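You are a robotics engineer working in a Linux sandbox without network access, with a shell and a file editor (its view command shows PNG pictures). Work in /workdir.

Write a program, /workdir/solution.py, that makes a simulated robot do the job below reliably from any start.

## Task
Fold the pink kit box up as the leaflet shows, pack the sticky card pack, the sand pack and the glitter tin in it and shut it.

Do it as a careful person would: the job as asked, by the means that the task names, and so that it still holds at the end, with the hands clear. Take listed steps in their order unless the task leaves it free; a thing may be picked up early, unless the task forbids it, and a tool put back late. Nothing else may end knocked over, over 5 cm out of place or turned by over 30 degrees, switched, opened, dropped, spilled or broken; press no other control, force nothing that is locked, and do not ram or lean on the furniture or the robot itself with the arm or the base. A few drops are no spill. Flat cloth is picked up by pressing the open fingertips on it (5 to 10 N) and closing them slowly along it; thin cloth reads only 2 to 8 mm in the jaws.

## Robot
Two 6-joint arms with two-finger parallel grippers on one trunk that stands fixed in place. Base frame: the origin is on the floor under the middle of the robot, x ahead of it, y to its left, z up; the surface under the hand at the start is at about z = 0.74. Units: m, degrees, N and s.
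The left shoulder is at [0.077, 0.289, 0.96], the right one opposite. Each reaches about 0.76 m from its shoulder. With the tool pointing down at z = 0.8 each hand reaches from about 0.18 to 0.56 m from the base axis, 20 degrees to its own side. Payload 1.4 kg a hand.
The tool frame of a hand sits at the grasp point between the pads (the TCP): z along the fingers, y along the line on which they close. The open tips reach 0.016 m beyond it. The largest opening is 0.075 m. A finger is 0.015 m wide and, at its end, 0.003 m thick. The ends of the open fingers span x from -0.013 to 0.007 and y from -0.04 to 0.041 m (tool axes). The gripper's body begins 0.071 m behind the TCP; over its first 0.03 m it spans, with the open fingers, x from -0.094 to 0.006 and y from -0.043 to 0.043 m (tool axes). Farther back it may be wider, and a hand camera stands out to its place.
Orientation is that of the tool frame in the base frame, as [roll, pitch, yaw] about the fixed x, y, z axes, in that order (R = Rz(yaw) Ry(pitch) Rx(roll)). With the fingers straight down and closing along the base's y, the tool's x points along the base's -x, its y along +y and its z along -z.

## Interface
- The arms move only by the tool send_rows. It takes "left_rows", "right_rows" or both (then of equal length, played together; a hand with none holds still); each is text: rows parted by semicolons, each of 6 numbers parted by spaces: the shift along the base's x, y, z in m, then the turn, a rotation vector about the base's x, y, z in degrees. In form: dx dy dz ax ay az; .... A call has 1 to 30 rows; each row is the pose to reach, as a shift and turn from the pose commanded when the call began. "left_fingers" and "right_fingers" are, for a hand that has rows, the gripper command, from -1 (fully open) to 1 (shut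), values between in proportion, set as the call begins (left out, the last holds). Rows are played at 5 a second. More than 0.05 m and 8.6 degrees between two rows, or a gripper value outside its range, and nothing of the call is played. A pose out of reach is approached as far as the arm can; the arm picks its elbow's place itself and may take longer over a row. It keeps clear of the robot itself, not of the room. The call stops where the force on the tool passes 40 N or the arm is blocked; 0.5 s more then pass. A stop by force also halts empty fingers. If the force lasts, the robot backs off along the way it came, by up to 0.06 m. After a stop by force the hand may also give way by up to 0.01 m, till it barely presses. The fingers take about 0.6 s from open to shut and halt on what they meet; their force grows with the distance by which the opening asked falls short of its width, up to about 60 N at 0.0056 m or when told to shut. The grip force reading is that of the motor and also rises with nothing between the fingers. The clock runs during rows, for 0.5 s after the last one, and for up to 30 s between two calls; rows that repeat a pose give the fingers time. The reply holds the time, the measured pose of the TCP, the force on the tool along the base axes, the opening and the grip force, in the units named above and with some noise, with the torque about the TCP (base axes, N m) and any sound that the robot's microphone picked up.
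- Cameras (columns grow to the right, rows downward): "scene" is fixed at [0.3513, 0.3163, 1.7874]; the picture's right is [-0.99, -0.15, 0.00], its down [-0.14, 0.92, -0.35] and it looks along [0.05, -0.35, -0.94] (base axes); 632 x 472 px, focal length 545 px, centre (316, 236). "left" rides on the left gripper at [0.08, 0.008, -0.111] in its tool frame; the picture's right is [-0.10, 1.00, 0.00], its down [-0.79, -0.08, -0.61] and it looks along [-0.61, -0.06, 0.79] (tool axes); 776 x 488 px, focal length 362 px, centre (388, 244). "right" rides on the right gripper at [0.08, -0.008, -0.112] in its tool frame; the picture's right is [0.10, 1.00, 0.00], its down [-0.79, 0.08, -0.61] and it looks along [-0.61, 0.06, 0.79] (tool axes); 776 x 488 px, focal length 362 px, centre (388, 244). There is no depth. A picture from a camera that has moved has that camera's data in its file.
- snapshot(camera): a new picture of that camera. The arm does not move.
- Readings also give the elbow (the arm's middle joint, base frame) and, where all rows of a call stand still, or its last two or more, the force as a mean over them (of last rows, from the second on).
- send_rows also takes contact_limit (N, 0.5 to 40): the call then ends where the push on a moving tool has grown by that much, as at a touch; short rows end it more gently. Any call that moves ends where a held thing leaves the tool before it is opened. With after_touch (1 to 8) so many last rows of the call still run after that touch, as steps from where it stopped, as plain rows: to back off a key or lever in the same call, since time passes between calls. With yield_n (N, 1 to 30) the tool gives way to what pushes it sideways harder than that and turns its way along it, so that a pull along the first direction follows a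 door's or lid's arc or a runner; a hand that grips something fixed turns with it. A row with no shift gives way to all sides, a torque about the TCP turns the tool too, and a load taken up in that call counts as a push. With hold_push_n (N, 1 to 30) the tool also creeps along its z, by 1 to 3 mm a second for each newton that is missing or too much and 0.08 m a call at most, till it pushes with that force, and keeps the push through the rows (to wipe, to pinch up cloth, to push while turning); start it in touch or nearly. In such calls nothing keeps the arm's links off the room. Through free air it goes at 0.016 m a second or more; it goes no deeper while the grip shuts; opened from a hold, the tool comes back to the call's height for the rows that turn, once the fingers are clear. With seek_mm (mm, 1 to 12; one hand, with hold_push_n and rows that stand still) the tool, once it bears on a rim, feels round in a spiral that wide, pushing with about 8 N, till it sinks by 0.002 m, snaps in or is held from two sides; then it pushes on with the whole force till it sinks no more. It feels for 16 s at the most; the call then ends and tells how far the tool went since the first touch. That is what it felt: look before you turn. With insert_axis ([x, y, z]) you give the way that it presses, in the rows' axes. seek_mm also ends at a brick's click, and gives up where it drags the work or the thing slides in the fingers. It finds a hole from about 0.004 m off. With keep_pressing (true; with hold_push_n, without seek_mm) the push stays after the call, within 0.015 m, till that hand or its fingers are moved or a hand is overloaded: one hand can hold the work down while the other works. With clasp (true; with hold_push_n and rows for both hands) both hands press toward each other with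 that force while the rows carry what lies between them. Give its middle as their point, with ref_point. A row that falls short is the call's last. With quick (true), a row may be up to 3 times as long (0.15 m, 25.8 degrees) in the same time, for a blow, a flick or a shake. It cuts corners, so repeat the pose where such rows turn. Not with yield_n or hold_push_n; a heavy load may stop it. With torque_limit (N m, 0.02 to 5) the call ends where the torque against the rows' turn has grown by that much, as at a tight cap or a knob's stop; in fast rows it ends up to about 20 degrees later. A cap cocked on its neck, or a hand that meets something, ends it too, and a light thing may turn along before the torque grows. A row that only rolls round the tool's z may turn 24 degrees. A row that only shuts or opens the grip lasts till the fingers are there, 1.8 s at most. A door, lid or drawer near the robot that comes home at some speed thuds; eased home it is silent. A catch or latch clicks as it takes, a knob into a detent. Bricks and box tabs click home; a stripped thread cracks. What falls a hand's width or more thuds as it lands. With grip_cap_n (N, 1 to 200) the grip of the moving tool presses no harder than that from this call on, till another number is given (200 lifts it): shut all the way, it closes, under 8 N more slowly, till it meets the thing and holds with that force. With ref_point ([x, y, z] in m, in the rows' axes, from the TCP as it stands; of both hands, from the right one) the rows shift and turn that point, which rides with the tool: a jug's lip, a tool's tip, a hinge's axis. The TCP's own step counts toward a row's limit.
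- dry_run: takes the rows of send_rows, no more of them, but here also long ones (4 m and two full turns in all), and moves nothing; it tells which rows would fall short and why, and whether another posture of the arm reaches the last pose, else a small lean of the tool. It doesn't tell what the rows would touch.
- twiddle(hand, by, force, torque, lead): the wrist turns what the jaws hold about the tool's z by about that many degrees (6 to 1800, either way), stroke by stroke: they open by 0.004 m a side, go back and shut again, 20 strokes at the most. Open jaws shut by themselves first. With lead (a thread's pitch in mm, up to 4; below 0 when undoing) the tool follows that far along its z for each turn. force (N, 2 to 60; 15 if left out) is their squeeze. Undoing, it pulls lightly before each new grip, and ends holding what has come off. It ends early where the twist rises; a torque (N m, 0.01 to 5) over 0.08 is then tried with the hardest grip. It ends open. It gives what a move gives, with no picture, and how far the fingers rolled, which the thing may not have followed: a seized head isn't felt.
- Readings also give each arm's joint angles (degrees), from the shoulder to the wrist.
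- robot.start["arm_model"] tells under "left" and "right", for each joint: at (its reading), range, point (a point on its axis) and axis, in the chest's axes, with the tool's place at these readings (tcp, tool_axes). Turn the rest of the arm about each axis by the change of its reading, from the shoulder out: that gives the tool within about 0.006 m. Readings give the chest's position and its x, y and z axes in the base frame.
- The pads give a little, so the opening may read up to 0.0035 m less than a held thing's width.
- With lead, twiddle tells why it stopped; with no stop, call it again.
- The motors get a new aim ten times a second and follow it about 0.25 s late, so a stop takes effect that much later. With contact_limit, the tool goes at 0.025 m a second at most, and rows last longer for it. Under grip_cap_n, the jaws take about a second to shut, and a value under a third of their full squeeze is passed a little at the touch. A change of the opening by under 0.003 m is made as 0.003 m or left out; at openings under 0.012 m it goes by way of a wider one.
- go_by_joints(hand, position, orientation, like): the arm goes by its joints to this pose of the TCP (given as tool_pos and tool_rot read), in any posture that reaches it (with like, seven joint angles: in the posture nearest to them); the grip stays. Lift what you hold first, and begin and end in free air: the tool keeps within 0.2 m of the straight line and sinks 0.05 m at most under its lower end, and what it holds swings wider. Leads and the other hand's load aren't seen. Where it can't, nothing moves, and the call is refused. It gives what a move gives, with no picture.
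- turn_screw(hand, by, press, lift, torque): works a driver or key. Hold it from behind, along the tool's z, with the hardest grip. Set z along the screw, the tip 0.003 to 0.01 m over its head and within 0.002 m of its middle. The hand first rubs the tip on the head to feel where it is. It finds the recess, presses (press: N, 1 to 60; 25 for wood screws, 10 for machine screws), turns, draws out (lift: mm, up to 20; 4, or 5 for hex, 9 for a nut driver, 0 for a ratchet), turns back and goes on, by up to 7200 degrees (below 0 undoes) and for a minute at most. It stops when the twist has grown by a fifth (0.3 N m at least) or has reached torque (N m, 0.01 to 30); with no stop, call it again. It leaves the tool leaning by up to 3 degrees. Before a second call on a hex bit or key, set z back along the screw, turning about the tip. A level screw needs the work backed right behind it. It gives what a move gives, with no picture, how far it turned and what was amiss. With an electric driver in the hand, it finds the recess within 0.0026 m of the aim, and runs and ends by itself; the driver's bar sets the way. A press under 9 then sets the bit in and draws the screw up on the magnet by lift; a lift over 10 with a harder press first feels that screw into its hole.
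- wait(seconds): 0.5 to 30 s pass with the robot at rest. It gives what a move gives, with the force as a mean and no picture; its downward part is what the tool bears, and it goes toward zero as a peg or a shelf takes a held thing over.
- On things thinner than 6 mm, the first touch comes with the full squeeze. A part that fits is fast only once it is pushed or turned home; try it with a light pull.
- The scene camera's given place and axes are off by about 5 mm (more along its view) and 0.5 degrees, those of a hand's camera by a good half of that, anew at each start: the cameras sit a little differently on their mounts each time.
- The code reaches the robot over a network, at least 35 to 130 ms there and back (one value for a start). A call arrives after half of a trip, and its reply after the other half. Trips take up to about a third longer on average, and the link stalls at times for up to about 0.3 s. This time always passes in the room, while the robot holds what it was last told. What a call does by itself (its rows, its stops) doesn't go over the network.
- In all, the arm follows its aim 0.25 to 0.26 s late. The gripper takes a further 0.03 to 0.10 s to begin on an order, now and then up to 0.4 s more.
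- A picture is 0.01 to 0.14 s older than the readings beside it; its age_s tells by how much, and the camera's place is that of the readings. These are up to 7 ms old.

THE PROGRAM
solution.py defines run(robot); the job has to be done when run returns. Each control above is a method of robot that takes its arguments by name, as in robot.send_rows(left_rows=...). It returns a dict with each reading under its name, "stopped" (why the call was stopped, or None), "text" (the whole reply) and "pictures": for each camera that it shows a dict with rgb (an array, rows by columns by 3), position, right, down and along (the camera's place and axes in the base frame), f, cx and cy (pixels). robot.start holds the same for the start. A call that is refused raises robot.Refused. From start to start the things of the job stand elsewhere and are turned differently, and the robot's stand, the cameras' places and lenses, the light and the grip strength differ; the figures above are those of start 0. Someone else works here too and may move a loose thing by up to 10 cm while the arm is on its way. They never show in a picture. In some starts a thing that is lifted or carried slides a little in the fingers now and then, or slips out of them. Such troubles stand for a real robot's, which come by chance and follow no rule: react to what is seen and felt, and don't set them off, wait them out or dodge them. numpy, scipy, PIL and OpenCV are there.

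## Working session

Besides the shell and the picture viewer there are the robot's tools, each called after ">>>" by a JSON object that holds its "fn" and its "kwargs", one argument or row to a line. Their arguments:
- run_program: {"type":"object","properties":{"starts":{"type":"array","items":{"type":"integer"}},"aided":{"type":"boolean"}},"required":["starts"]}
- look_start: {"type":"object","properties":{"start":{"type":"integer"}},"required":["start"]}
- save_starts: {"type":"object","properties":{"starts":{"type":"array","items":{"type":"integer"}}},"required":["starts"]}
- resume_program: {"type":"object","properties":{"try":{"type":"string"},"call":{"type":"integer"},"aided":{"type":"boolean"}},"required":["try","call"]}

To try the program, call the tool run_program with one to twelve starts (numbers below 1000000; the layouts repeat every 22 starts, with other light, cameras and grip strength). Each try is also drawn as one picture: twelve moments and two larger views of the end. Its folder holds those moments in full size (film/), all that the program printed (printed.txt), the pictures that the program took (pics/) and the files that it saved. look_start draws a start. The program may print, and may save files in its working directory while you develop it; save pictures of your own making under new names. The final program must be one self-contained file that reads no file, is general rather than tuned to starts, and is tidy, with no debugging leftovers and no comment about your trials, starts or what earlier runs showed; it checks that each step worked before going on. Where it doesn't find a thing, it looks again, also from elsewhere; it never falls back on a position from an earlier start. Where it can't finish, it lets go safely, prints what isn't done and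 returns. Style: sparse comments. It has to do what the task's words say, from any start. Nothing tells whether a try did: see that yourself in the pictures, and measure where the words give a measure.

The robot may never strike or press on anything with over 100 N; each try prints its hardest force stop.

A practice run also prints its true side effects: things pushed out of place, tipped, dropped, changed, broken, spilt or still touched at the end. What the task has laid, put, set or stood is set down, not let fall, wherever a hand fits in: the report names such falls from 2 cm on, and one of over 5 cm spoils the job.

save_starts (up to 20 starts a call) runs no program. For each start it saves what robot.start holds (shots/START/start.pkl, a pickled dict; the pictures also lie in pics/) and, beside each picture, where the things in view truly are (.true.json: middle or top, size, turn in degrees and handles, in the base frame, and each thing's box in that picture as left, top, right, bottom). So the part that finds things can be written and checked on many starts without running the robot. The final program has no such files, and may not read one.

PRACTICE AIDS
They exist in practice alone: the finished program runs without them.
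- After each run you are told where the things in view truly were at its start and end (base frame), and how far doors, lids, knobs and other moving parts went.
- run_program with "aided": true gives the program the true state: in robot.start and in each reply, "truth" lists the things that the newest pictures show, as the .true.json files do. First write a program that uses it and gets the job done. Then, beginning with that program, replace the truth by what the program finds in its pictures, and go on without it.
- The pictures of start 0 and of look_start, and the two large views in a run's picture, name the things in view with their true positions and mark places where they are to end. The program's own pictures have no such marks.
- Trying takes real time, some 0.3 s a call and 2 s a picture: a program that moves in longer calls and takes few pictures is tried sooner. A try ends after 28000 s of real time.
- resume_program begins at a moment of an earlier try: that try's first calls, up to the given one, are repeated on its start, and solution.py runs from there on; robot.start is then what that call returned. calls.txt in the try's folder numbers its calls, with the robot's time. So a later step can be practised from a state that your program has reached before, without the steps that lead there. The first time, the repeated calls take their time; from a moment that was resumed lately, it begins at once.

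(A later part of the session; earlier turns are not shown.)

>>> {"fn": "run_program", "kwargs": {
  "starts": [112,113,114,115,116,117,118,119,120,121,122,123]
}}

```text
start 112: the program ran to its end; ended at 1085 s after 759 calls; force stops 0; side effects: none; picture: runs/110_start112/film.png
truly, at the start (base frame, m): pink kit box middle [0.457, 0.055, 0.741], turned -57.0 degrees; sticky card pack middle [0.555, -0.267, 0.748], turned -3.0 degrees; pink kit box inside top [0.458, 0.056, 0.743], turned -57.0 degrees; sand pack middle [0.287, 0.194, 0.749], turned 179.0 degrees; glitter tin middle [0.408, 0.306, 0.749], turned -127.0 degrees; pink kit box inner wall middle [0.336, -0.022, 0.741], turned to 0.0 degrees (shut 90.0, open 0.0); pink kit box left side middle [0.403, 0.139, 0.741], turned to -0.0 degrees (shut 90.0, open 0.0); pink kit box wall top middle [0.358, -0.008, 0.741], turned to -0.0 degrees (shut 90.0, open 0.0); pink kit box left back ear middle [0.48, 0.188, 0.741], turned to 0.0 degrees (shut 90.0, open 0.0); pink kit box front wall middle [0.38, 0.006, 0.741], turned to -0.0 degrees (shut 90.0, open 0.0); pink kit box left front ear middle [0.324, 0.088, 0.741], turned to -0.0 degrees (shut 90.0, open 0.0); pink kit box right front ear middle [0.431, -0.079, 0.741], turned to -0.0 degrees (shut 90.0, open 0.0); pink kit box left lid wing middle [0.561, 0.228, 0.741], turned to 0.0 degrees (shut 90.0, open 0.0); pink kit box back wall middle [0.534, 0.105, 0.741], turned to -0.0 degrees (shut 90.0, open 0.0); pink kit box lid middle [0.607, 0.152, 0.741], turned to 0.0 degrees (shut 90.0, open 0.0); pink kit box right side middle [0.511, -0.028, 0.741], turned to -0.0 degrees (shut 90.0, open 0.0)
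truly, at the end (base frame, m): pink kit box inside top [0.412, 0.001, 0.743], turned -179.0 degrees; pink kit box wall top middle [0.411, 0.068, 0.787], turned to 80.8 degrees (shut 90.0, open 0.0); pink kit box front wall middle [0.411, 0.072, 0.764], turned to 89.4 degrees (shut 90.0, open 0.0); pink kit box back wall middle [0.412, -0.067, 0.764], turned to 90.0 degrees (shut 90.0, open 0.0); pink kit box inner wall middle [0.411, 0.065, 0.765], turned to 98.2 degrees (shut 90.0, open 0.0); pink kit box lid middle [0.412, -0.003, 0.785], turned to 91.5 degrees (shut 90.0, open 0.0); pink kit box right lid wing middle [0.339, -0.001, 0.768], turned to 87.5 degrees (shut 90.0, open 0.0); pink kit box right side middle [0.335, 0.001, 0.764], turned to 89.3 degrees (shut 90.0, open 0.0); pink kit box left side middle [0.488, 0.003, 0.764], turned to 89.3 degrees (shut 90.0, open 0.0)
truly, parts that move: pink kit box inner wall turns from 90 (shut) to 0 (open) degrees: 0 at the start, 0 to 104.8 on the way, 98.2 at the end; pink kit box left side turns from 90 (shut) to 0 (open) degrees: -0 at the start, -0 to 149.1 on the way, 89.3 at the end; pink kit box wall top turns from 90 (shut) to 0 (open) degrees: -0 at the start, -0 to 96.2 on the way, 80.8 at the end; pink kit box left back ear turns from 90 (shut) to 0 (open) degrees: 0 at the start, -30 to 161 on the way, 90.9 at the end; pink kit box front wall turns from 90 (shut) to 0 (open) degrees: -0 at the start, -0 to 90.6 on the way, 89.4 at the end; pink kit box left front ear turns from 90 (shut) to 0 (open) degrees: -0 at the start, -29.4 to 160.6 on the way, 89.6 at the end; pink kit box right front ear turns from 90 (shut) to 0 (open) degrees: -0 at the start, -29.9 to 154.7 on the way, 89.6 at the end;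 pink kit box left lid wing turns from 90 (shut) to 0 (open) degrees: 0 at the start, 0 to 154.7 on the way, 87.9 at the end
The box is folded, packed and shut.

start 113: the program ran to its end; ended at 1042 s after 744 calls; force stops 1, the hardest at 40 N; side effects: none; picture: runs/110_start113/film.png
truly, at the start (base frame, m): pink kit box middle [0.337, -0.063, 0.741], turned -117.0 degrees; sticky card pack middle [0.31, -0.341, 0.748], turned -173.0 degrees; pink kit box inside top [0.339, -0.063, 0.743], turned -117.0 degrees; sand pack middle [0.358, 0.359, 0.749], turned 105.0 degrees; glitter tin middle [0.582, 0.167, 0.749], turned 111.0 degrees; pink kit box left front ear middle [0.299, 0.069, 0.741], turned to -0.0 degrees (shut 90.0, open 0.0); pink kit box right side middle [0.292, -0.151, 0.741], turned to -0.0 degrees (shut 90.0, open 0.0); pink kit box left side middle [0.383, 0.026, 0.741], turned to -0.0 degrees (shut 90.0, open 0.0); pink kit box right back ear middle [0.373, -0.192, 0.741], turned to 0.0 degrees (shut 90.0, open 0.0); pink kit box back wall middle [0.419, -0.105, 0.741], turned to -0.0 degrees (shut 90.0, open 0.0); pink kit box right front ear middle [0.208, -0.107, 0.741], turned to -0.0 degrees (shut 90.0, open 0.0); pink kit box front wall middle [0.256, -0.02, 0.741], turned to -0.0 degrees (shut 90.0, open 0.0); pink kit box wall top middle [0.233, -0.009, 0.741], turned to -0.0 degrees (shut 90.0, open 0.0); pink kit box inner wall middle [0.21, 0.003, 0.741], turned to 0.0 degrees (shut 90.0, open 0.0); pink kit box right lid wing middle [0.458, -0.225, 0.741], turned to 0.0 degrees (shut 90.0, open 0.0); pink kit box left back ear middle [0.464, -0.016, 0.741], turned to 0.0 degrees (shut 90.0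, open 0.0)
truly, at the end (base frame, m): pink kit box inside top [0.41, -0.014, 0.743], turned -180.0 degrees; pink kit box back wall middle [0.411, -0.082, 0.764], turned to 88.8 degrees (shut 90.0, open 0.0); pink kit box wall top middle [0.41, 0.054, 0.787], turned to 79.5 degrees (shut 90.0, open 0.0); pink kit box front wall middle [0.41, 0.057, 0.764], turned to 89.5 degrees (shut 90.0, open 0.0); pink kit box inner wall middle [0.41, 0.05, 0.766], turned to 99.4 degrees (shut 90.0, open 0.0); pink kit box lid flap middle [0.41, 0.046, 0.766], turned to 87.8 degrees (shut 90.0, open 0.0); pink kit box lid middle [0.41, -0.018, 0.785], turned to 92.1 degrees (shut 90.0, open 0.0); pink kit box right lid wing middle [0.337, -0.016, 0.769], turned to 87.5 degrees (shut 90.0, open 0.0); pink kit box right side middle [0.333, -0.013, 0.764], turned to 89.2 degrees (shut 90.0, open 0.0); pink kit box left side middle [0.487, -0.011, 0.764], turned to 89.2 degrees (shut 90.0, open 0.0)
truly, parts that move: pink kit box left front ear turns from 90 (shut) to 0 (open) degrees: -0 at the start, -30.5 to 154.1 on the way, 89.6 at the end; pink kit box right side turns from 90 (shut) to 0 (open) degrees: -0 at the start, -0 to 149.2 on the way, 89.2 at the end; pink kit box left side turns from 90 (shut) to 0 (open) degrees: -0 at the start, -0 to 149.3 on the way, 89.2 at the end; pink kit box right back ear turns from 90 (shut) to 0 (open) degrees: 0 at the start, -30.6 to 157.7 on the way, 89.5 at the end; pink kit box back wall turns from 90 (shut) to 0 (open) degrees: -0 at the start, -0.9 to 90.6 on the way, 88.8 at the end; pink kit box right front ear turns from 90 (shut) to 0 (open) degrees: -0 at the start, -30.1 to 157.7 on the way, 89.6 at the end; pink kit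 box front wall turns from 90 (shut) to 0 (open) degrees: -0 at the start, -0 to 90.7 on the way, 89.5 at the end; pink kit box wall top turns from 90 (shut) to 0 (open) degrees: -0 at the start, -0 to 93 on the way, 79.5 at the end
The box is folded, packed and shut.

start 114: the program ran to its end; ended at 1127 s after 748 calls; force stops 0; side effects: none; picture: runs/110_start114/film.png
truly, at the start (base frame, m): pink kit box middle [0.506, -0.074, 0.741], turned -25.0 degrees; sticky card pack middle [0.385, -0.335, 0.748], turned 134.0 degrees; pink kit box inside top [0.507, -0.073, 0.743], turned -25.0 degrees; sand pack middle [0.619, 0.318, 0.749], turned 172.0 degrees; glitter tin middle [0.529, 0.271, 0.749], turned -115.0 degrees; pink kit box left front ear middle [0.376, -0.117, 0.741], turned to -0.0 degrees (shut 90.0, open 0.0); pink kit box left side middle [0.417, -0.032, 0.741], turned to -0.0 degrees (shut 90.0, open 0.0); pink kit box wall top middle [0.456, -0.18, 0.741], turned to -0.0 degrees (shut 90.0, open 0.0); pink kit box front wall middle [0.467, -0.157, 0.741], turned to -0.0 degrees (shut 90.0, open 0.0); pink kit box inner wall middle [0.445, -0.203, 0.741], turned to 0.0 degrees (shut 90.0, open 0.0); pink kit box left back ear middle [0.456, 0.051, 0.741], turned to 0.0 degrees (shut 90.0, open 0.0); pink kit box right front ear middle [0.555, -0.202, 0.741], turned to -0.0 degrees (shut 90.0, open 0.0); pink kit box back wall middle [0.546, 0.009, 0.741], turned to -0.0 degrees (shut 90.0, open 0.0); pink kit box right side middle [0.596, -0.117, 0.741], turned to -0.0 degrees (shut 90.0, open 0.0); pink kit box left lid wing middle [0.504, 0.127, 0.741], turned to 0.0 degrees (shut 90.0, open 0.0); pink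 kit box right back ear middle [0.635, -0.034, 0.741], turned to 0.0 degrees (shut 90.0, open 0.0)
truly, at the end (base frame, m): pink kit box inside top [0.412, -0.013, 0.743], turned -180.0 degrees; pink kit box right back ear middle [0.361, -0.078, 0.764], turned to 89.3 degrees (shut 90.0, open 0.0); pink kit box back wall middle [0.412, -0.082, 0.764], turned to 87.2 degrees (shut 90.0, open 0.0); pink kit box wall top middle [0.412, 0.055, 0.787], turned to 78.4 degrees (shut 90.0, open 0.0); pink kit box front wall middle [0.412, 0.058, 0.764], turned to 89.5 degrees (shut 90.0, open 0.0); pink kit box inner wall middle [0.412, 0.051, 0.766], turned to 100.5 degrees (shut 90.0, open 0.0); pink kit box lid middle [0.412, -0.019, 0.785], turned to 93.8 degrees (shut 90.0, open 0.0); pink kit box right lid wing middle [0.339, -0.016, 0.768], turned to 87.5 degrees (shut 90.0, open 0.0); pink kit box right side middle [0.335, -0.012, 0.764], turned to 89.3 degrees (shut 90.0, open 0.0); pink kit box left side middle [0.489, -0.011, 0.764], turned to 89.3 degrees (shut 90.0, open 0.0)
truly, parts that move: pink kit box left front ear turns from 90 (shut) to 0 (open) degrees: -0 at the start, -30.8 to 158.2 on the way, 89.6 at the end; pink kit box left side turns from 90 (shut) to 0 (open) degrees: -0 at the start, -0 to 149.3 on the way, 89.3 at the end; pink kit box wall top turns from 90 (shut) to 0 (open) degrees: -0 at the start, -0 to 93.6 on the way, 78.4 at the end; pink kit box front wall turns from 90 (shut) to 0 (open) degrees: -0 at the start, -0.2 to 90.7 on the way, 89.5 at the end; pink kit box inner wall turns from 90 (shut) to 0 (open) degrees: 0 at the start, 0 to 110.5 on the way, 100.5 at the end; pink kit box left back ear turns from 90 (shut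) to 0 (open) degrees: 0 at the start, -31.3 to 159.1 on the way, 90.1 at the end; pink kit box right front ear turns from 90 (shut) to 0 (open) degrees: -0 at the start, -31.7 to 158.2 on the way, 89.6 at the end; pink kit box back wall turns from 90 (shut) to 0 (open) degrees: -0 at the start, -0.8 to 90.6 on the way, 87.2 at the end
The box is folded, packed and shut.

start 115: the program ran to its end; ended at 1099 s after 762 calls; force stops 0; side effects: none; picture: runs/110_start115/film.png
truly, at the start (base frame, m): pink kit box middle [0.474, 0.082, 0.741], turned 131.0 degrees; sticky card pack middle [0.524, -0.185, 0.748], turned 169.0 degrees; pink kit box inside top [0.472, 0.081, 0.743], turned 131.0 degrees; sand pack middle [0.502, 0.346, 0.749], turned 119.0 degrees; glitter tin middle [0.271, 0.233, 0.749], turned 71.0 degrees; pink kit box right side middle [0.408, 0.157, 0.741], turned to -0.0 degrees (shut 90.0, open 0.0); pink kit box lid flap middle [0.278, -0.089, 0.741], turned to 0.0 degrees (shut 90.0, open 0.0); pink kit box right back ear middle [0.34, 0.097, 0.741], turned to 0.0 degrees (shut 90.0, open 0.0); pink kit box lid middle [0.339, -0.035, 0.741], turned to 0.0 degrees (shut 90.0, open 0.0); pink kit box right lid wing middle [0.279, 0.03, 0.741], turned to 0.0 degrees (shut 90.0, open 0.0); pink kit box right front ear middle [0.48, 0.219, 0.741], turned to -0.0 degrees (shut 90.0, open 0.0); pink kit box left lid wing middle [0.396, -0.104, 0.741], turned to 0.0 degrees (shut 90.0, open 0.0); pink kit box back wall middle [0.405, 0.022, 0.741], turned to -0.0 degrees (shut 90.0, open 0.0); pink kit box front wall middle [0.543, 0.142, 0.741], turned to -0.0 degrees (shut 90.0, open 0.0); pink kit box left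 back ear middle [0.47, -0.052, 0.741], turned to 0.0 degrees (shut 90.0, open 0.0); pink kit box wall top middle [0.562, 0.159, 0.741], turned to -0.0 degrees (shut 90.0, open 0.0)
truly, at the end (base frame, m): pink kit box inside top [0.418, -0.015, 0.743], turned -179.0 degrees; pink kit box back wall middle [0.419, -0.083, 0.764], turned to 87.4 degrees (shut 90.0, open 0.0); pink kit box wall top middle [0.417, 0.053, 0.787], turned to 79.5 degrees (shut 90.0, open 0.0); pink kit box front wall middle [0.417, 0.056, 0.764], turned to 89.5 degrees (shut 90.0, open 0.0); pink kit box inner wall middle [0.417, 0.049, 0.766], turned to 99.5 degrees (shut 90.0, open 0.0); pink kit box right lid wing middle [0.346, -0.019, 0.768], turned to 87.6 degrees (shut 90.0, open 0.0); pink kit box lid middle [0.419, -0.02, 0.785], turned to 94.1 degrees (shut 90.0, open 0.0); pink kit box right side middle [0.342, -0.014, 0.764], turned to 89.8 degrees (shut 90.0, open 0.0); pink kit box left side middle [0.495, -0.012, 0.764], turned to 89.4 degrees (shut 90.0, open 0.0)
truly, parts that move: pink kit box right side turns from 90 (shut) to 0 (open) degrees: -0 at the start, -0 to 149.1 on the way, 89.8 at the end; pink kit box lid flap turns from 90 (shut) to 0 (open) degrees: 0 at the start, -14.8 to 122 on the way, 85.6 at the end; pink kit box right back ear turns from 90 (shut) to 0 (open) degrees: 0 at the start, -30.1 to 163.6 on the way, 89.3 at the end; pink kit box lid turns from 90 (shut) to 0 (open) degrees: 0 at the start, -0.2 to 94.1 on the way, 94.1 at the end; pink kit box right lid wing turns from 90 (shut) to 0 (open) degrees: 0 at the start, 0 to 154.1 on the way, 87.6 at the end; pink kit box right front ear turns from 90 (shut) to 0 (open) degrees: -0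 at the start, -29.6 to 157.3 on the way, 89.6 at the end; pink kit box left lid wing turns from 90 (shut) to 0 (open) degrees: 0 at the start, 0 to 154.2 on the way, 87.7 at the end; pink kit box back wall turns from 90 (shut) to 0 (open) degrees: -0 at the start, -0.9 to 90.6 on the way, 87.4 at the end
The box is folded, packed and shut.

start 116: the program ran to its end; ended at 1062 s after 753 calls; force stops 0; side effects: none; picture: runs/110_start116/film.png
truly, at the start (base frame, m): pink kit box middle [0.474, -0.116, 0.741], turned -41.0 degrees; sticky card pack middle [0.48, -0.355, 0.748], turned 121.0 degrees; pink kit box inside top [0.475, -0.115, 0.743], turned -41.0 degrees; sand pack middle [0.592, 0.297, 0.749], turned -63.0 degrees; glitter tin middle [0.394, 0.239, 0.749], turned 86.0 degrees; pink kit box left back ear middle [0.459, 0.018, 0.741], turned to 0.0 degrees (shut 90.0, open 0.0); pink kit box left side middle [0.399, -0.051, 0.741], turned to -0.0 degrees (shut 90.0, open 0.0); pink kit box left front ear middle [0.338, -0.123, 0.741], turned to -0.0 degrees (shut 90.0, open 0.0); pink kit box left lid wing middle [0.525, 0.079, 0.741], turned to 0.0 degrees (shut 90.0, open 0.0); pink kit box inner wall middle [0.381, -0.224, 0.741], turned to 0.0 degrees (shut 90.0, open 0.0); pink kit box wall top middle [0.397, -0.205, 0.741], turned to -0.0 degrees (shut 90.0, open 0.0); pink kit box front wall middle [0.414, -0.185, 0.741], turned to -0.0 degrees (shut 90.0, open 0.0); pink kit box back wall middle [0.534, -0.046, 0.741], turned to -0.0 degrees (shut 90.0, open 0.0); pink kit box right front ear middle [0.488, -0.252, 0.741], turned to -0.0 degrees (shut 90.0, open 0.0); pink kit box lid middle [0.591,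 0.019, 0.741], turned to 0.0 degrees (shut 90.0, open 0.0); pink kit box right side middle [0.549, -0.181, 0.741], turned to -0.0 degrees (shut 90.0, open 0.0)
truly, at the end (base frame, m): pink kit box inside top [0.417, -0.004, 0.743], turned 180.0 degrees; pink kit box wall top middle [0.417, 0.064, 0.787], turned to 80.9 degrees (shut 90.0, open 0.0); pink kit box back wall middle [0.416, -0.071, 0.764], turned to 90.5 degrees (shut 90.0, open 0.0); pink kit box front wall middle [0.417, 0.067, 0.764], turned to 89.4 degrees (shut 90.0, open 0.0); pink kit box inner wall middle [0.417, 0.06, 0.765], turned to 98.1 degrees (shut 90.0, open 0.0); pink kit box lid middle [0.417, -0.007, 0.785], turned to 90.8 degrees (shut 90.0, open 0.0); pink kit box right lid wing middle [0.344, -0.004, 0.768], turned to 87.5 degrees (shut 90.0, open 0.0); pink kit box right side middle [0.34, -0.002, 0.764], turned to 89.2 degrees (shut 90.0, open 0.0); pink kit box left side middle [0.493, -0.002, 0.764], turned to 89.2 degrees (shut 90.0, open 0.0)
truly, parts that move: pink kit box left back ear turns from 90 (shut) to 0 (open) degrees: 0 at the start, -29 to 161.6 on the way, 90.7 at the end; pink kit box left side turns from 90 (shut) to 0 (open) degrees: -0 at the start, -0 to 148.8 on the way, 89.2 at the end; pink kit box left front ear turns from 90 (shut) to 0 (open) degrees: -0 at the start, -28.5 to 153.6 on the way, 89.6 at the end; pink kit box left lid wing turns from 90 (shut) to 0 (open) degrees: 0 at the start, 0 to 153.9 on the way, 87.5 at the end; pink kit box inner wall turns from 90 (shut) to 0 (open) degrees: 0 at the start, 0 to 107.1 on the way, 98.1 at the end; pink kit box wall top turns from 90 (shut) to 0 (open) degrees: -0 at the start, -0 to 95.7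 on the way, 80.9 at the end; pink kit box front wall turns from 90 (shut) to 0 (open) degrees: -0 at the start, -0.8 to 90.7 on the way, 89.4 at the end; pink kit box back wall turns from 90 (shut) to 0 (open) degrees: -0 at the start, -0.9 to 90.6 on the way, 90.5 at the end
The box is folded, packed and shut.

start 117: the program ran to its end; ended at 1045 s after 759 calls; force stops 0; side effects: none; picture: runs/110_start117/film.png
truly, at the start (base frame, m): pink kit box middle [0.505, -0.118, 0.741], turned -10.0 degrees; sticky card pack middle [0.493, -0.405, 0.748], turned -63.0 degrees; pink kit box inside top [0.505, -0.116, 0.743], turned -10.0 degrees; sand pack middle [0.333, 0.137, 0.749], turned 91.0 degrees; glitter tin middle [0.612, 0.231, 0.749], turned 137.0 degrees; pink kit box left front ear middle [0.391, -0.193, 0.741], turned to -0.0 degrees (shut 90.0, open 0.0); pink kit box left side middle [0.408, -0.1, 0.741], turned to -0.0 degrees (shut 90.0, open 0.0); pink kit box left back ear middle [0.424, -0.01, 0.741], turned to 0.0 degrees (shut 90.0, open 0.0); pink kit box front wall middle [0.489, -0.208, 0.741], turned to -0.0 degrees (shut 90.0, open 0.0); pink kit box wall top middle [0.484, -0.234, 0.741], turned to -0.0 degrees (shut 90.0, open 0.0); pink kit box left lid wing middle [0.45, 0.076, 0.741], turned to 0.0 degrees (shut 90.0, open 0.0); pink kit box inner wall middle [0.479, -0.259, 0.741], turned to 0.0 degrees (shut 90.0, open 0.0); pink kit box back wall middle [0.522, -0.028, 0.741], turned to -0.0 degrees (shut 90.0, open 0.0); pink kit box lid middle [0.537, 0.057, 0.741], turned to 0.0 degrees (shut 90.0, open 0.0); pink kit box right front ear middle [0.585, -0.228, 0.741], turned to -0.0 degrees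 (shut 90.0, open 0.0); pink kit box right side middle [0.603, -0.136, 0.741], turned to -0.0 degrees (shut 90.0, open 0.0)
truly, at the end (base frame, m): pink kit box back wall middle [0.412, -0.083, 0.764], turned to 87.3 degrees (shut 90.0, open 0.0); pink kit box wall top middle [0.411, 0.053, 0.787], turned to 82.5 degrees (shut 90.0, open 0.0); pink kit box front wall middle [0.411, 0.056, 0.764], turned to 89.4 degrees (shut 90.0, open 0.0); pink kit box inner wall middle [0.411, 0.049, 0.765], turned to 96.5 degrees (shut 90.0, open 0.0); pink kit box lid flap middle [0.411, 0.045, 0.766], turned to 85.6 degrees (shut 90.0, open 0.0); pink kit box lid middle [0.411, -0.02, 0.785], turned to 94.0 degrees (shut 90.0, open 0.0); pink kit box right lid wing middle [0.339, -0.018, 0.768], turned to 87.5 degrees (shut 90.0, open 0.0); pink kit box right side middle [0.335, -0.014, 0.764], turned to 89.4 degrees (shut 90.0, open 0.0); pink kit box left lid wing middle [0.484, -0.017, 0.768], turned to 87.6 degrees (shut 90.0, open 0.0); pink kit box left side middle [0.488, -0.012, 0.764], turned to 89.4 degrees (shut 90.0, open 0.0)
truly, parts that move: pink kit box left front ear turns from 90 (shut) to 0 (open) degrees: -0 at the start, -34.3 to 158.4 on the way, 89.6 at the end; pink kit box left side turns from 90 (shut) to 0 (open) degrees: -0 at the start, -0 to 150.2 on the way, 89.4 at the end; pink kit box left back ear turns from 90 (shut) to 0 (open) degrees: 0 at the start, -34.8 to 160.5 on the way, 90.1 at the end; pink kit box front wall turns from 90 (shut) to 0 (open) degrees: -0 at the start, -0 to 90.6 on the way, 89.4 at the end; pink kit box wall top turns from 90 (shut) to 0 (open) degrees: -0 at the start, -0 to 95 on the way, 82.5 at the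 end; pink kit box left lid wing turns from 90 (shut) to 0 (open) degrees: 0 at the start, 0 to 154.7 on the way, 87.6 at the end; pink kit box inner wall turns from 90 (shut) to 0 (open) degrees: 0 at the start, 0 to 110 on the way, 96.5 at the end; pink kit box back wall turns from 90 (shut) to 0 (open) degrees: -0 at the start, -0.8 to 90.6 on the way, 87.3 at the end
The box is folded, packed and shut.

start 118: the program ran to its end; ended at 1025 s after 737 calls; force stops 0; side effects: none; picture: runs/110_start118/film.png
truly, at the start (base frame, m): pink kit box middle [0.433, 0.008, 0.741], turned -87.0 degrees; sticky card pack middle [0.59, -0.171, 0.748], turned -45.0 degrees; pink kit box inside top [0.434, 0.008, 0.743], turned -87.0 degrees; sand pack middle [0.589, 0.255, 0.749], turned -147.0 degrees; glitter tin middle [0.354, 0.317, 0.749], turned -144.0 degrees; pink kit box right front ear middle [0.343, -0.096, 0.741], turned to -0.0 degrees (shut 90.0, open 0.0); pink kit box right side middle [0.437, -0.092, 0.741], turned to -0.0 degrees (shut 90.0, open 0.0)
truly, at the end (base frame, m): pink kit box inside top [0.415, -0.019, 0.743], turned 180.0 degrees; pink kit box back wall middle [0.415, -0.087, 0.764], turned to 88.8 degrees (shut 90.0, open 0.0); pink kit box wall top middle [0.415, 0.048, 0.787], turned to 81.0 degrees (shut 90.0, open 0.0); pink kit box front wall middle [0.415, 0.052, 0.764], turned to 89.4 degrees (shut 90.0, open 0.0); pink kit box inner wall middle [0.415, 0.045, 0.765], turned to 98.0 degrees (shut 90.0, open 0.0); pink kit box lid middle [0.415, -0.023, 0.785], turned to 92.6 degrees (shut 90.0, open 0.0); pink kit box right lid wing middle [0.342, -0.021, 0.768], turned to 87.5 degrees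 (shut 90.0, open 0.0); pink kit box right side middle [0.338, -0.017, 0.764], turned to 89.3 degrees (shut 90.0, open 0.0); pink kit box left side middle [0.492, -0.018, 0.764], turned to 89.3 degrees (shut 90.0, open 0.0)
truly, parts that move: pink kit box right front ear turns from 90 (shut) to 0 (open) degrees: -0 at the start, -29.6 to 158.8 on the way, 89.6 at the end; pink kit box right side turns from 90 (shut) to 0 (open) degrees: -0 at the start, -0 to 149.1 on the way, 89.3 at the end; pink kit box left side turns from 90 (shut) to 0 (open) degrees: -0 at the start, -0 to 150 on the way, 89.3 at the end; pink kit box left front ear turns from 90 (shut) to 0 (open) degrees: -0 at the start, -33.3 to 158.2 on the way, 89.6 at the end; pink kit box front wall turns from 90 (shut) to 0 (open) degrees: -0 at the start, -0 to 90.6 on the way, 89.4 at the end; pink kit box wall top turns from 90 (shut) to 0 (open) degrees: -0 at the start, -0 to 95.2 on the way, 81 at the end; pink kit box inner wall turns from 90 (shut) to 0 (open) degrees: -0 at the start, -0 to 106.5 on the way, 98 at the end; pink kit box left back ear turns from 90 (shut) to 0 (open) degrees: 0 at the start, -33.9 to 160.9 on the way, 90.7 at the end
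The box is folded, packed and shut.

start 119: the program ran to its end; ended at 1065 s after 751 calls; force stops 0; side effects: none; picture: runs/110_start119/film.png
truly, at the start (base frame, m): pink kit box middle [0.41, 0.013, 0.741], turned -61.0 degrees; sticky card pack middle [0.312, -0.217, 0.748], turned 100.0 degrees; pink kit box inside top [0.411, 0.014, 0.743], turned -61.0 degrees; sand pack middle [0.271, 0.337, 0.749], turned -94.0 degrees; glitter tin middle [0.356, 0.254, 0.749], turned -33.0 degrees; pink kit box inner wall middle [0.284, -0.056, 0.741], turned to 0.0 degrees (shut 90.0, open 0.0); pink kit box left back ear middle [0.442, 0.144, 0.741], turned to 0.0 degrees (shut 90.0, open 0.0); pink kit box wall top middle [0.306, -0.044, 0.741], turned to -0.0 degrees (shut 90.0, open 0.0); pink kit box front wall middle [0.329, -0.031, 0.741], turned to -0.0 degrees (shut 90.0, open 0.0); pink kit box left side middle [0.362, 0.1, 0.741], turned to -0.0 degrees (shut 90.0, open 0.0); pink kit box left front ear middle [0.279, 0.054, 0.741], turned to -0.0 degrees (shut 90.0, open 0.0); pink kit box right front ear middle [0.375, -0.119, 0.741], turned to -0.0 degrees (shut 90.0, open 0.0); pink kit box left lid wing middle [0.525, 0.178, 0.741], turned to 0.0 degrees (shut 90.0, open 0.0); pink kit box back wall middle [0.49, 0.057, 0.741], turned to -0.0 degrees (shut 90.0, open 0.0); pink kit box right side middle [0.457, -0.074, 0.741], turned to -0.0 degrees (shut 90.0, open 0.0); pink kit box lid middle [0.566, 0.099, 0.741], turned to 0.0 degrees (shut 90.0, open 0.0)
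truly, at the end (base frame, m): pink kit box middle [0.419, -0.01, 0.741], turned -179.0 degrees; pink kit box inside top [0.42, -0.012, 0.743], turned -179.0 degrees; pink kit box back wall middle [0.421, -0.08, 0.764], turned to 89.3 degrees (shut 90.0, open 0.0); pink kit box wall top middle [0.418, 0.056, 0.787], turned to 79.6 degrees (shut 90.0, open 0.0); pink kit box front wall middle [0.418, 0.059, 0.764], turned to 89.5 degrees (shut 90.0, open 0.0); pink kit box inner wall middle [0.418, 0.052, 0.766], turned to 99.4 degrees (shut 90.0, open 0.0); pink kit box lid flap middle [0.418, 0.048, 0.765], turned to 87.8 degrees (shut 90.0, open 0.0); pink kit box right lid wing middle [0.347, -0.015, 0.768], turned to 87.8 degrees (shut 90.0, open 0.0); pink kit box lid middle [0.42, -0.016, 0.785], turned to 92.3 degrees (shut 90.0, open 0.0); pink kit box right side middle [0.343, -0.012, 0.764], turned to 89.3 degrees (shut 90.0, open 0.0); pink kit box left side middle [0.496, -0.008, 0.764], turned to 89.3 degrees (shut 90.0, open 0.0)
truly, parts that move: pink kit box inner wall turns from 90 (shut) to 0 (open) degrees: 0 at the start, 0 to 110.2 on the way, 99.4 at the end; pink kit box left back ear turns from 90 (shut) to 0 (open) degrees: 0 at the start, -33 to 158.7 on the way, 89.6 at the end; pink kit box wall top turns from 90 (shut) to 0 (open) degrees: -0 at the start, -0 to 93.8 on the way, 79.6 at the end; pink kit box front wall turns from 90 (shut) to 0 (open) degrees: -0 at the start, -0 to 90.7 on the way, 89.5 at the end; pink kit box left side turns from 90 (shut) to 0 (open) degrees: -0 at the start, -0 to 149.8 on the way, 89.3 at the end; pink kit box left front ear turns from 90 (shut) to 0 (open) degrees: -0 at the start, -32.4 to 157.7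 on the way, 89.6 at the end; pink kit box right front ear turns from 90 (shut) to 0 (open) degrees: -0 at the start, -31.2 to 158.4 on the way, 89.6 at the end; pink kit box left lid wing turns from 90 (shut) to 0 (open) degrees: 0 at the start, 0 to 153.9 on the way, 87.5 at the end
The box is folded, packed and shut.

start 120: the program ran to its end; ended at 1052 s after 741 calls; force stops 0; side effects: none; picture: runs/110_start120/film.png
truly, at the start (base frame, m): pink kit box middle [0.395, -0.048, 0.741], turned 69.0 degrees; sticky card pack middle [0.284, -0.226, 0.748], turned 124.0 degrees; pink kit box inside top [0.393, -0.048, 0.743], turned 69.0 degrees; sand pack middle [0.308, 0.267, 0.749], turned -37.0 degrees; glitter tin middle [0.645, 0.271, 0.749], turned -159.0 degrees; pink kit box left back ear middle [0.274, -0.107, 0.741], turned to 0.0 degrees (shut 90.0, open 0.0); pink kit box left side middle [0.359, -0.141, 0.741], turned to -0.0 degrees (shut 90.0, open 0.0); pink kit box back wall middle [0.31, -0.015, 0.741], turned to -0.0 degrees (shut 90.0, open 0.0); pink kit box left lid wing middle [0.194, -0.065, 0.741], turned to 0.0 degrees (shut 90.0, open 0.0); pink kit box left front ear middle [0.447, -0.175, 0.741], turned to -0.0 degrees (shut 90.0, open 0.0); pink kit box right lid wing middle [0.259, 0.1, 0.741], turned to 0.0 degrees (shut 90.0, open 0.0); pink kit box right back ear middle [0.346, 0.077, 0.741], turned to 0.0 degrees (shut 90.0, open 0.0); pink kit box lid middle [0.229, 0.017, 0.741], turned to -0.0 degrees (shut 90.0, open 0.0); pink kit box front wall middle [0.481, -0.082, 0.741], turned to -0.0 degrees (shut 90.0, open 0.0); pink kit box wall top middle [0.505, -0.091, 0.741], turned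 to -0.0 degrees (shut 90.0, open 0.0); pink kit box right side middle [0.431, 0.044, 0.741], turned to -0.0 degrees (shut 90.0, open 0.0)
truly, at the end (base frame, m): pink kit box inside top [0.4, -0.015, 0.743], turned -178.0 degrees; pink kit box back wall middle [0.402, -0.082, 0.764], turned to 90.3 degrees (shut 90.0, open 0.0); pink kit box wall top middle [0.398, 0.053, 0.787], turned to 79.6 degrees (shut 90.0, open 0.0); pink kit box front wall middle [0.397, 0.056, 0.764], turned to 89.5 degrees (shut 90.0, open 0.0); pink kit box inner wall middle [0.398, 0.049, 0.766], turned to 99.3 degrees (shut 90.0, open 0.0); pink kit box lid middle [0.4, -0.018, 0.785], turned to 91.4 degrees (shut 90.0, open 0.0); pink kit box right lid wing middle [0.327, -0.018, 0.768], turned to 87.6 degrees (shut 90.0, open 0.0); pink kit box right side middle [0.323, -0.016, 0.764], turned to 89.3 degrees (shut 90.0, open 0.0); pink kit box left side middle [0.476, -0.011, 0.764], turned to 89.3 degrees (shut 90.0, open 0.0)
truly, parts that move: pink kit box left back ear turns from 90 (shut) to 0 (open) degrees: 0 at the start, -33.4 to 161.1 on the way, 89.9 at the end; pink kit box left side turns from 90 (shut) to 0 (open) degrees: -0 at the start, -0 to 149.8 on the way, 89.3 at the end; pink kit box back wall turns from 90 (shut) to 0 (open) degrees: -0 at the start, -0.9 to 90.6 on the way, 90.3 at the end; pink kit box left lid wing turns from 90 (shut) to 0 (open) degrees: 0 at the start, 0 to 154.5 on the way, 87.8 at the end; pink kit box left front ear turns from 90 (shut) to 0 (open) degrees: -0 at the start, -32.8 to 157.1 on the way, 89.6 at the end; pink kit box right lid wing turns from 90 (shut) to 0 (open) degrees: 0 at the start, 0 to 152.8 on the way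, 87.6 at the end; pink kit box right back ear turns from 90 (shut) to 0 (open) degrees: 0 at the start, -31.6 to 159.4 on the way, 89.8 at the end; pink kit box lid turns from 90 (shut) to 0 (open) degrees: -0 at the start, -4.1 to 91.4 on the way, 91.4 at the end
The box is folded, packed and shut.

start 121: the program ran to its end; ended at 1047 s after 762 calls; force stops 0; side effects: none; picture: runs/110_start121/film.png
truly, at the start (base frame, m): pink kit box middle [0.396, -0.165, 0.741], turned 69.0 degrees; sticky card pack middle [0.274, -0.375, 0.748], turned 80.0 degrees; pink kit box inside top [0.394, -0.164, 0.743], turned 69.0 degrees; sand pack middle [0.57, 0.288, 0.749], turned -148.0 degrees; glitter tin middle [0.389, 0.078, 0.749], turned -154.0 degrees; pink kit box left side middle [0.361, -0.257, 0.741], turned to -0.0 degrees (shut 90.0, open 0.0); pink kit box back wall middle [0.31, -0.132, 0.741], turned to -0.0 degrees (shut 90.0, open 0.0); pink kit box left back ear middle [0.276, -0.225, 0.741], turned to 0.0 degrees (shut 90.0, open 0.0); pink kit box front wall middle [0.482, -0.197, 0.741], turned to -0.0 degrees (shut 90.0, open 0.0); pink kit box right side middle [0.431, -0.072, 0.741], turned to -0.0 degrees (shut 90.0, open 0.0); pink kit box left front ear middle [0.449, -0.291, 0.741], turned to -0.0 degrees (shut 90.0, open 0.0); pink kit box wall top middle [0.506, -0.207, 0.741], turned to -0.0 degrees (shut 90.0, open 0.0); pink kit box right back ear middle [0.346, -0.04, 0.741], turned to 0.0 degrees (shut 90.0, open 0.0); pink kit box inner wall middle [0.53, -0.216, 0.741], turned to 0.0 degrees (shut 90.0, open 0.0); pink kit box lid middle [0.229, -0.101, 0.741], turned to -0.0 degrees (shut 90.0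, open 0.0); pink kit box right front ear middle [0.519, -0.106, 0.741], turned to -0.0 degrees (shut 90.0, open 0.0)
truly, at the end (base frame, m): pink kit box inside top [0.403, -0.011, 0.743], turned -180.0 degrees; pink kit box back wall middle [0.403, -0.079, 0.764], turned to 88.9 degrees (shut 90.0, open 0.0); pink kit box wall top middle [0.402, 0.056, 0.787], turned to 79.0 degrees (shut 90.0, open 0.0); pink kit box front wall middle [0.402, 0.06, 0.764], turned to 89.5 degrees (shut 90.0, open 0.0); pink kit box inner wall middle [0.402, 0.053, 0.766], turned to 99.9 degrees (shut 90.0, open 0.0); pink kit box lid flap middle [0.402, 0.049, 0.766], turned to 87.7 degrees (shut 90.0, open 0.0); pink kit box lid middle [0.403, -0.015, 0.785], turned to 92.3 degrees (shut 90.0, open 0.0); pink kit box right lid wing middle [0.33, -0.013, 0.768], turned to 87.9 degrees (shut 90.0, open 0.0); pink kit box right side middle [0.326, -0.01, 0.764], turned to 89.3 degrees (shut 90.0, open 0.0); pink kit box left side middle [0.479, -0.009, 0.764], turned to 89.3 degrees (shut 90.0, open 0.0)
truly, parts that move: pink kit box left side turns from 90 (shut) to 0 (open) degrees: -0 at the start, -0 to 149.6 on the way, 89.3 at the end; pink kit box back wall turns from 90 (shut) to 0 (open) degrees: -0 at the start, -0.9 to 90.6 on the way, 88.9 at the end; pink kit box left back ear turns from 90 (shut) to 0 (open) degrees: 0 at the start, -32 to 162 on the way, 90.1 at the end; pink kit box front wall turns from 90 (shut) to 0 (open) degrees: -0 at the start, -0 to 90.7 on the way, 89.5 at the end; pink kit box right side turns from 90 (shut) to 0 (open) degrees: -0 at the start, -0 to 149.7 on the way, 89.3 at the end; pink kit box left front ear turns from 90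 (shut) to 0 (open) degrees: -0 at the start, -31.5 to 154.1 on the way, 89.6 at the end; pink kit box wall top turns from 90 (shut) to 0 (open) degrees: -0 at the start, -0 to 91.3 on the way, 79 at the end; pink kit box right back ear turns from 90 (shut) to 0 (open) degrees: 0 at the start, -32.5 to 157.8 on the way, 89.5 at the end
Trouble: a pose is out of the left hand's reach
The box is folded, packed and shut.

start 122: the program ran to its end; ended at 1109 s after 746 calls; force stops 0; side effects: none; picture: runs/110_start122/film.png
truly, at the start (base frame, m): pink kit box middle [0.45, -0.124, 0.741], turned -113.0 degrees; sticky card pack middle [0.282, -0.307, 0.748], turned -76.0 degrees; pink kit box inside top [0.451, -0.125, 0.743], turned -113.0 degrees; sand pack middle [0.43, 0.083, 0.749], turned -114.0 degrees; glitter tin middle [0.268, 0.012, 0.749], turned 13.0 degrees; pink kit box inner wall middle [0.318, -0.068, 0.741], turned to 0.0 degrees (shut 90.0, open 0.0); pink kit box right front ear middle [0.324, -0.178, 0.741], turned to -0.0 degrees (shut 90.0, open 0.0); pink kit box left front ear middle [0.402, 0.004, 0.741], turned to -0.0 degrees (shut 90.0, open 0.0); pink kit box wall top middle [0.342, -0.078, 0.741], turned to -0.0 degrees (shut 90.0, open 0.0); pink kit box right side middle [0.411, -0.216, 0.741], turned to -0.0 degrees (shut 90.0, open 0.0); pink kit box front wall middle [0.366, -0.088, 0.741], turned to -0.0 degrees (shut 90.0, open 0.0); pink kit box right back ear middle [0.495, -0.251, 0.741], turned to 0.0 degrees (shut 90.0, open 0.0); pink kit box left side middle [0.489, -0.033, 0.741], turned to -0.0 degrees (shut 90.0, open 0.0); pink kit box back wall middle [0.534, -0.16, 0.741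], turned to -0.0 degrees (shut 90.0, open 0.0); pink kit box right lid wing middle [0.581, -0.277, 0.741], turned to 0.0 degrees (shut 90.0, open 0.0); pink kit box left back ear middle [0.573, -0.069, 0.741], turned to 0.0 degrees (shut 90.0, open 0.0)
truly, at the end (base frame, m): pink kit box inside top [0.406, -0.002, 0.743], turned -179.0 degrees; pink kit box wall top middle [0.404, 0.066, 0.787], turned to 81.3 degrees (shut 90.0, open 0.0); pink kit box back wall middle [0.407, -0.069, 0.764], turned to 89.7 degrees (shut 90.0, open 0.0); pink kit box front wall middle [0.404, 0.069, 0.764], turned to 89.4 degrees (shut 90.0, open 0.0); pink kit box inner wall middle [0.404, 0.062, 0.765], turned to 97.7 degrees (shut 90.0, open 0.0); pink kit box lid middle [0.406, -0.005, 0.785], turned to 91.4 degrees (shut 90.0, open 0.0); pink kit box right lid wing middle [0.333, -0.005, 0.768], turned to 87.5 degrees (shut 90.0, open 0.0); pink kit box right side middle [0.329, -0.002, 0.764], turned to 89.2 degrees (shut 90.0, open 0.0); pink kit box left side middle [0.483, 0.002, 0.764], turned to 89.2 degrees (shut 90.0, open 0.0)
truly, parts that move: pink kit box inner wall turns from 90 (shut) to 0 (open) degrees: 0 at the start, 0 to 107.8 on the way, 97.7 at the end; pink kit box right front ear turns from 90 (shut) to 0 (open) degrees: -0 at the start, -31.9 to 157.7 on the way, 89.6 at the end; pink kit box left front ear turns from 90 (shut) to 0 (open) degrees: -0 at the start, -34.1 to 154 on the way, 89.6 at the end; pink kit box wall top turns from 90 (shut) to 0 (open) degrees: -0 at the start, -0 to 94.5 on the way, 81.3 at the end; pink kit box right side turns from 90 (shut) to 0 (open) degrees: -0 at the start, -0 to 149.6 on the way, 89.2 at the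 end; pink kit box front wall turns from 90 (shut) to 0 (open) degrees: -0 at the start, -0.7 to 90.7 on the way, 89.4 at the end; pink kit box right back ear turns from 90 (shut) to 0 (open) degrees: 0 at the start, -32.5 to 162.7 on the way, 90.7 at the end; pink kit box left side turns from 90 (shut) to 0 (open) degrees: -0 at the start, -0 to 150.1 on the way, 89.2 at the end
Trouble: the sticky card pack has gone from its place
The box is folded, packed and shut.

start 123: the program ran to its end; ended at 532 s after 353 calls; force stops 0; side effects: none; picture: runs/110_start123/film.png
truly, at the start (base frame, m): pink kit box middle [0.397, -0.122, 0.741], turned 29.0 degrees; sticky card pack middle [0.344, -0.379, 0.748], turned -118.0 degrees; pink kit box inside top [0.397, -0.12, 0.743], turned 29.0 degrees; sand pack middle [0.558, 0.171, 0.749], turned 156.0 degrees; glitter tin middle [0.424, 0.172, 0.749], turned 86.0 degrees; pink kit box left front ear middle [0.357, -0.253, 0.741], turned to -0.0 degrees (shut 90.0, open 0.0); pink kit box lid middle [0.31, 0.034, 0.741], turned to -0.0 degrees (shut 90.0, open 0.0); pink kit box lid flap middle [0.27, 0.105, 0.741], turned to 0.0 degrees (shut 90.0, open 0.0); pink kit box left lid wing middle [0.231, -0.008, 0.741], turned to 0.0 degrees (shut 90.0, open 0.0); pink kit box front wall middle [0.442, -0.202, 0.741], turned to -0.0 degrees (shut 90.0, open 0.0); pink kit box left side middle [0.311, -0.17, 0.741], turned to -0.0 degrees (shut 90.0, open 0.0); pink kit box wall top middle [0.455, -0.224, 0.741], turned to -0.0 degrees (shut 90.0, open 0.0); pink kit box inner wall middle [0.468, -0.247, 0.741], turned to 0.0 degrees (shut 90.0, open 0.0); pink kit box right lid wing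 middle [0.386, 0.08, 0.741], turned to 0.0 degrees (shut 90.0, open 0.0); pink kit box back wall middle [0.353, -0.042, 0.741], turned to -0.0 degrees (shut 90.0, open 0.0); pink kit box left back ear middle [0.267, -0.091, 0.741], turned to 0.0 degrees (shut 90.0, open 0.0)
truly, at the end (base frame, m): pink kit box middle [0.39, -0.01, 0.742], turned 136.0 degrees; sticky card pack middle [0.38, -0.454, 0.748], turned -117.0 degrees; pink kit box inside top [0.388, -0.011, 0.743], turned 136.0 degrees; sand pack middle [0.373, 0.384, 0.749], turned 157.0 degrees; glitter tin middle [0.486, 0.385, 0.749], turned 86.0 degrees; pink kit box left lid wing middle [0.326, -0.201, 0.742], turned to 0.6 degrees (shut 90.0, open 0.0); pink kit box left back ear middle [0.393, -0.141, 0.755], turned to -0.0 degrees (shut 90.0, open 0.0); pink kit box lid flap middle [0.207, -0.195, 0.742], turned to 0.1 degrees (shut 90.0, open 0.0); pink kit box right front ear middle [0.395, 0.117, 0.763], turned to -12.3 degrees (shut 90.0, open 0.0); pink kit box lid middle [0.265, -0.137, 0.742], turned to 0.0 degrees (shut 90.0, open 0.0); pink kit box back wall middle [0.325, -0.075, 0.742], turned to -0.1 degrees (shut 90.0, open 0.0); pink kit box right side middle [0.333, 0.045, 0.764], turned to 84.8 degrees (shut 90.0, open 0.0); pink kit box left side middle [0.457, -0.076, 0.755], turned to 37.5 degrees (shut 90.0, open 0.0); pink kit box inner wall middle [0.49, 0.093, 0.742], turned to -0.0 degrees (shut 90.0, open 0.0); pink kit box right lid wing middle [0.199, -0.077, 0.742], turned to 1.4 degrees (shut 90.0, open 0.0); pink kit box wall top middle [0.472, 0.074, 0.742], turned to 0.1 degrees (shut 90.0, open 0.0)
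truly, parts that move: pink kit box left front ear turns from 90 (shut) to 0 (open) degrees: -0 at the start, -0 to -0 on the way, -0 at the end; pink kit box lid turns from 90 (shut) to 0 (open) degrees: -0 at the start, -0.1 to 2.2 on the way, 0 at the end; pink kit box lid flap turns from 90 (shut) to 0 (open) degrees: 0 at the start, 0 to 0.1 on the way, 0.1 at the end; pink kit box left lid wing turns from 90 (shut) to 0 (open) degrees: 0 at the start, 0 to 0.6 on the way, 0.6 at the end; pink kit box front wall turns from 90 (shut) to 0 (open) degrees: -0 at the start, -0 to 2.2 on the way, 0.5 at the end; pink kit box left side turns from 90 (shut) to 0 (open) degrees: -0 at the start, -0 to 48.6 on the way, 37.5 at the end; pink kit box wall top turns from 90 (shut) to 0 (open) degrees: -0 at the start, -0 to 0.1 on the way, 0.1 at the end; pink kit box inner wall turns from 90 (shut) to 0 (open) degrees: 0 at the start, 0 to 0 on the way, -0 at the end
Trouble: a pose is out of the right hand's reach
Trouble: a pose is out of the right hand's reach
Trouble: a pose is out of the right hand's reach
Trouble: a pose is out of the right hand's reach
Stopped: the step doesn't succeed
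Not done: fold the sides, fold the ears, roll the front wall in, press its tabs home, raise the back wall, fold the wings, fold the flap, pack the items, shut the lid, press the lid home
```

```bash
cd /workdir; ls; ls runs | tail -15; wc -l src/*.py; diff <(cat solution.py) old/solution_110.py && echo same
```

```text
__pycache__
blank.py
build.py
core.py
dev.py
dev_old.py
dev_v2.py
feas.py
film.py
kin.py
kit.py
mock.py
model.py
o.sh
old
pics
poses.py
r.sh
runs
shots
sm.py
solution.py
src
start0
steps.py
tmp
tools_m.py
vis.py
x.sh
107_start87
108_start87
109_start87
110_start112
110_start113
110_start114
110_start115
110_start116
110_start117
110_start118
110_start119
110_start120
110_start121
110_start122
110_start123
   476 src/a_arm.py
   146 src/b_box.py
   267 src/c_eye.py
   165 src/d_poses.py
   162 src/e_sight.py
   215 src/f_bench.py
   571 src/g_fold.py
   332 src/h_pack.py
  2334 total
same
```

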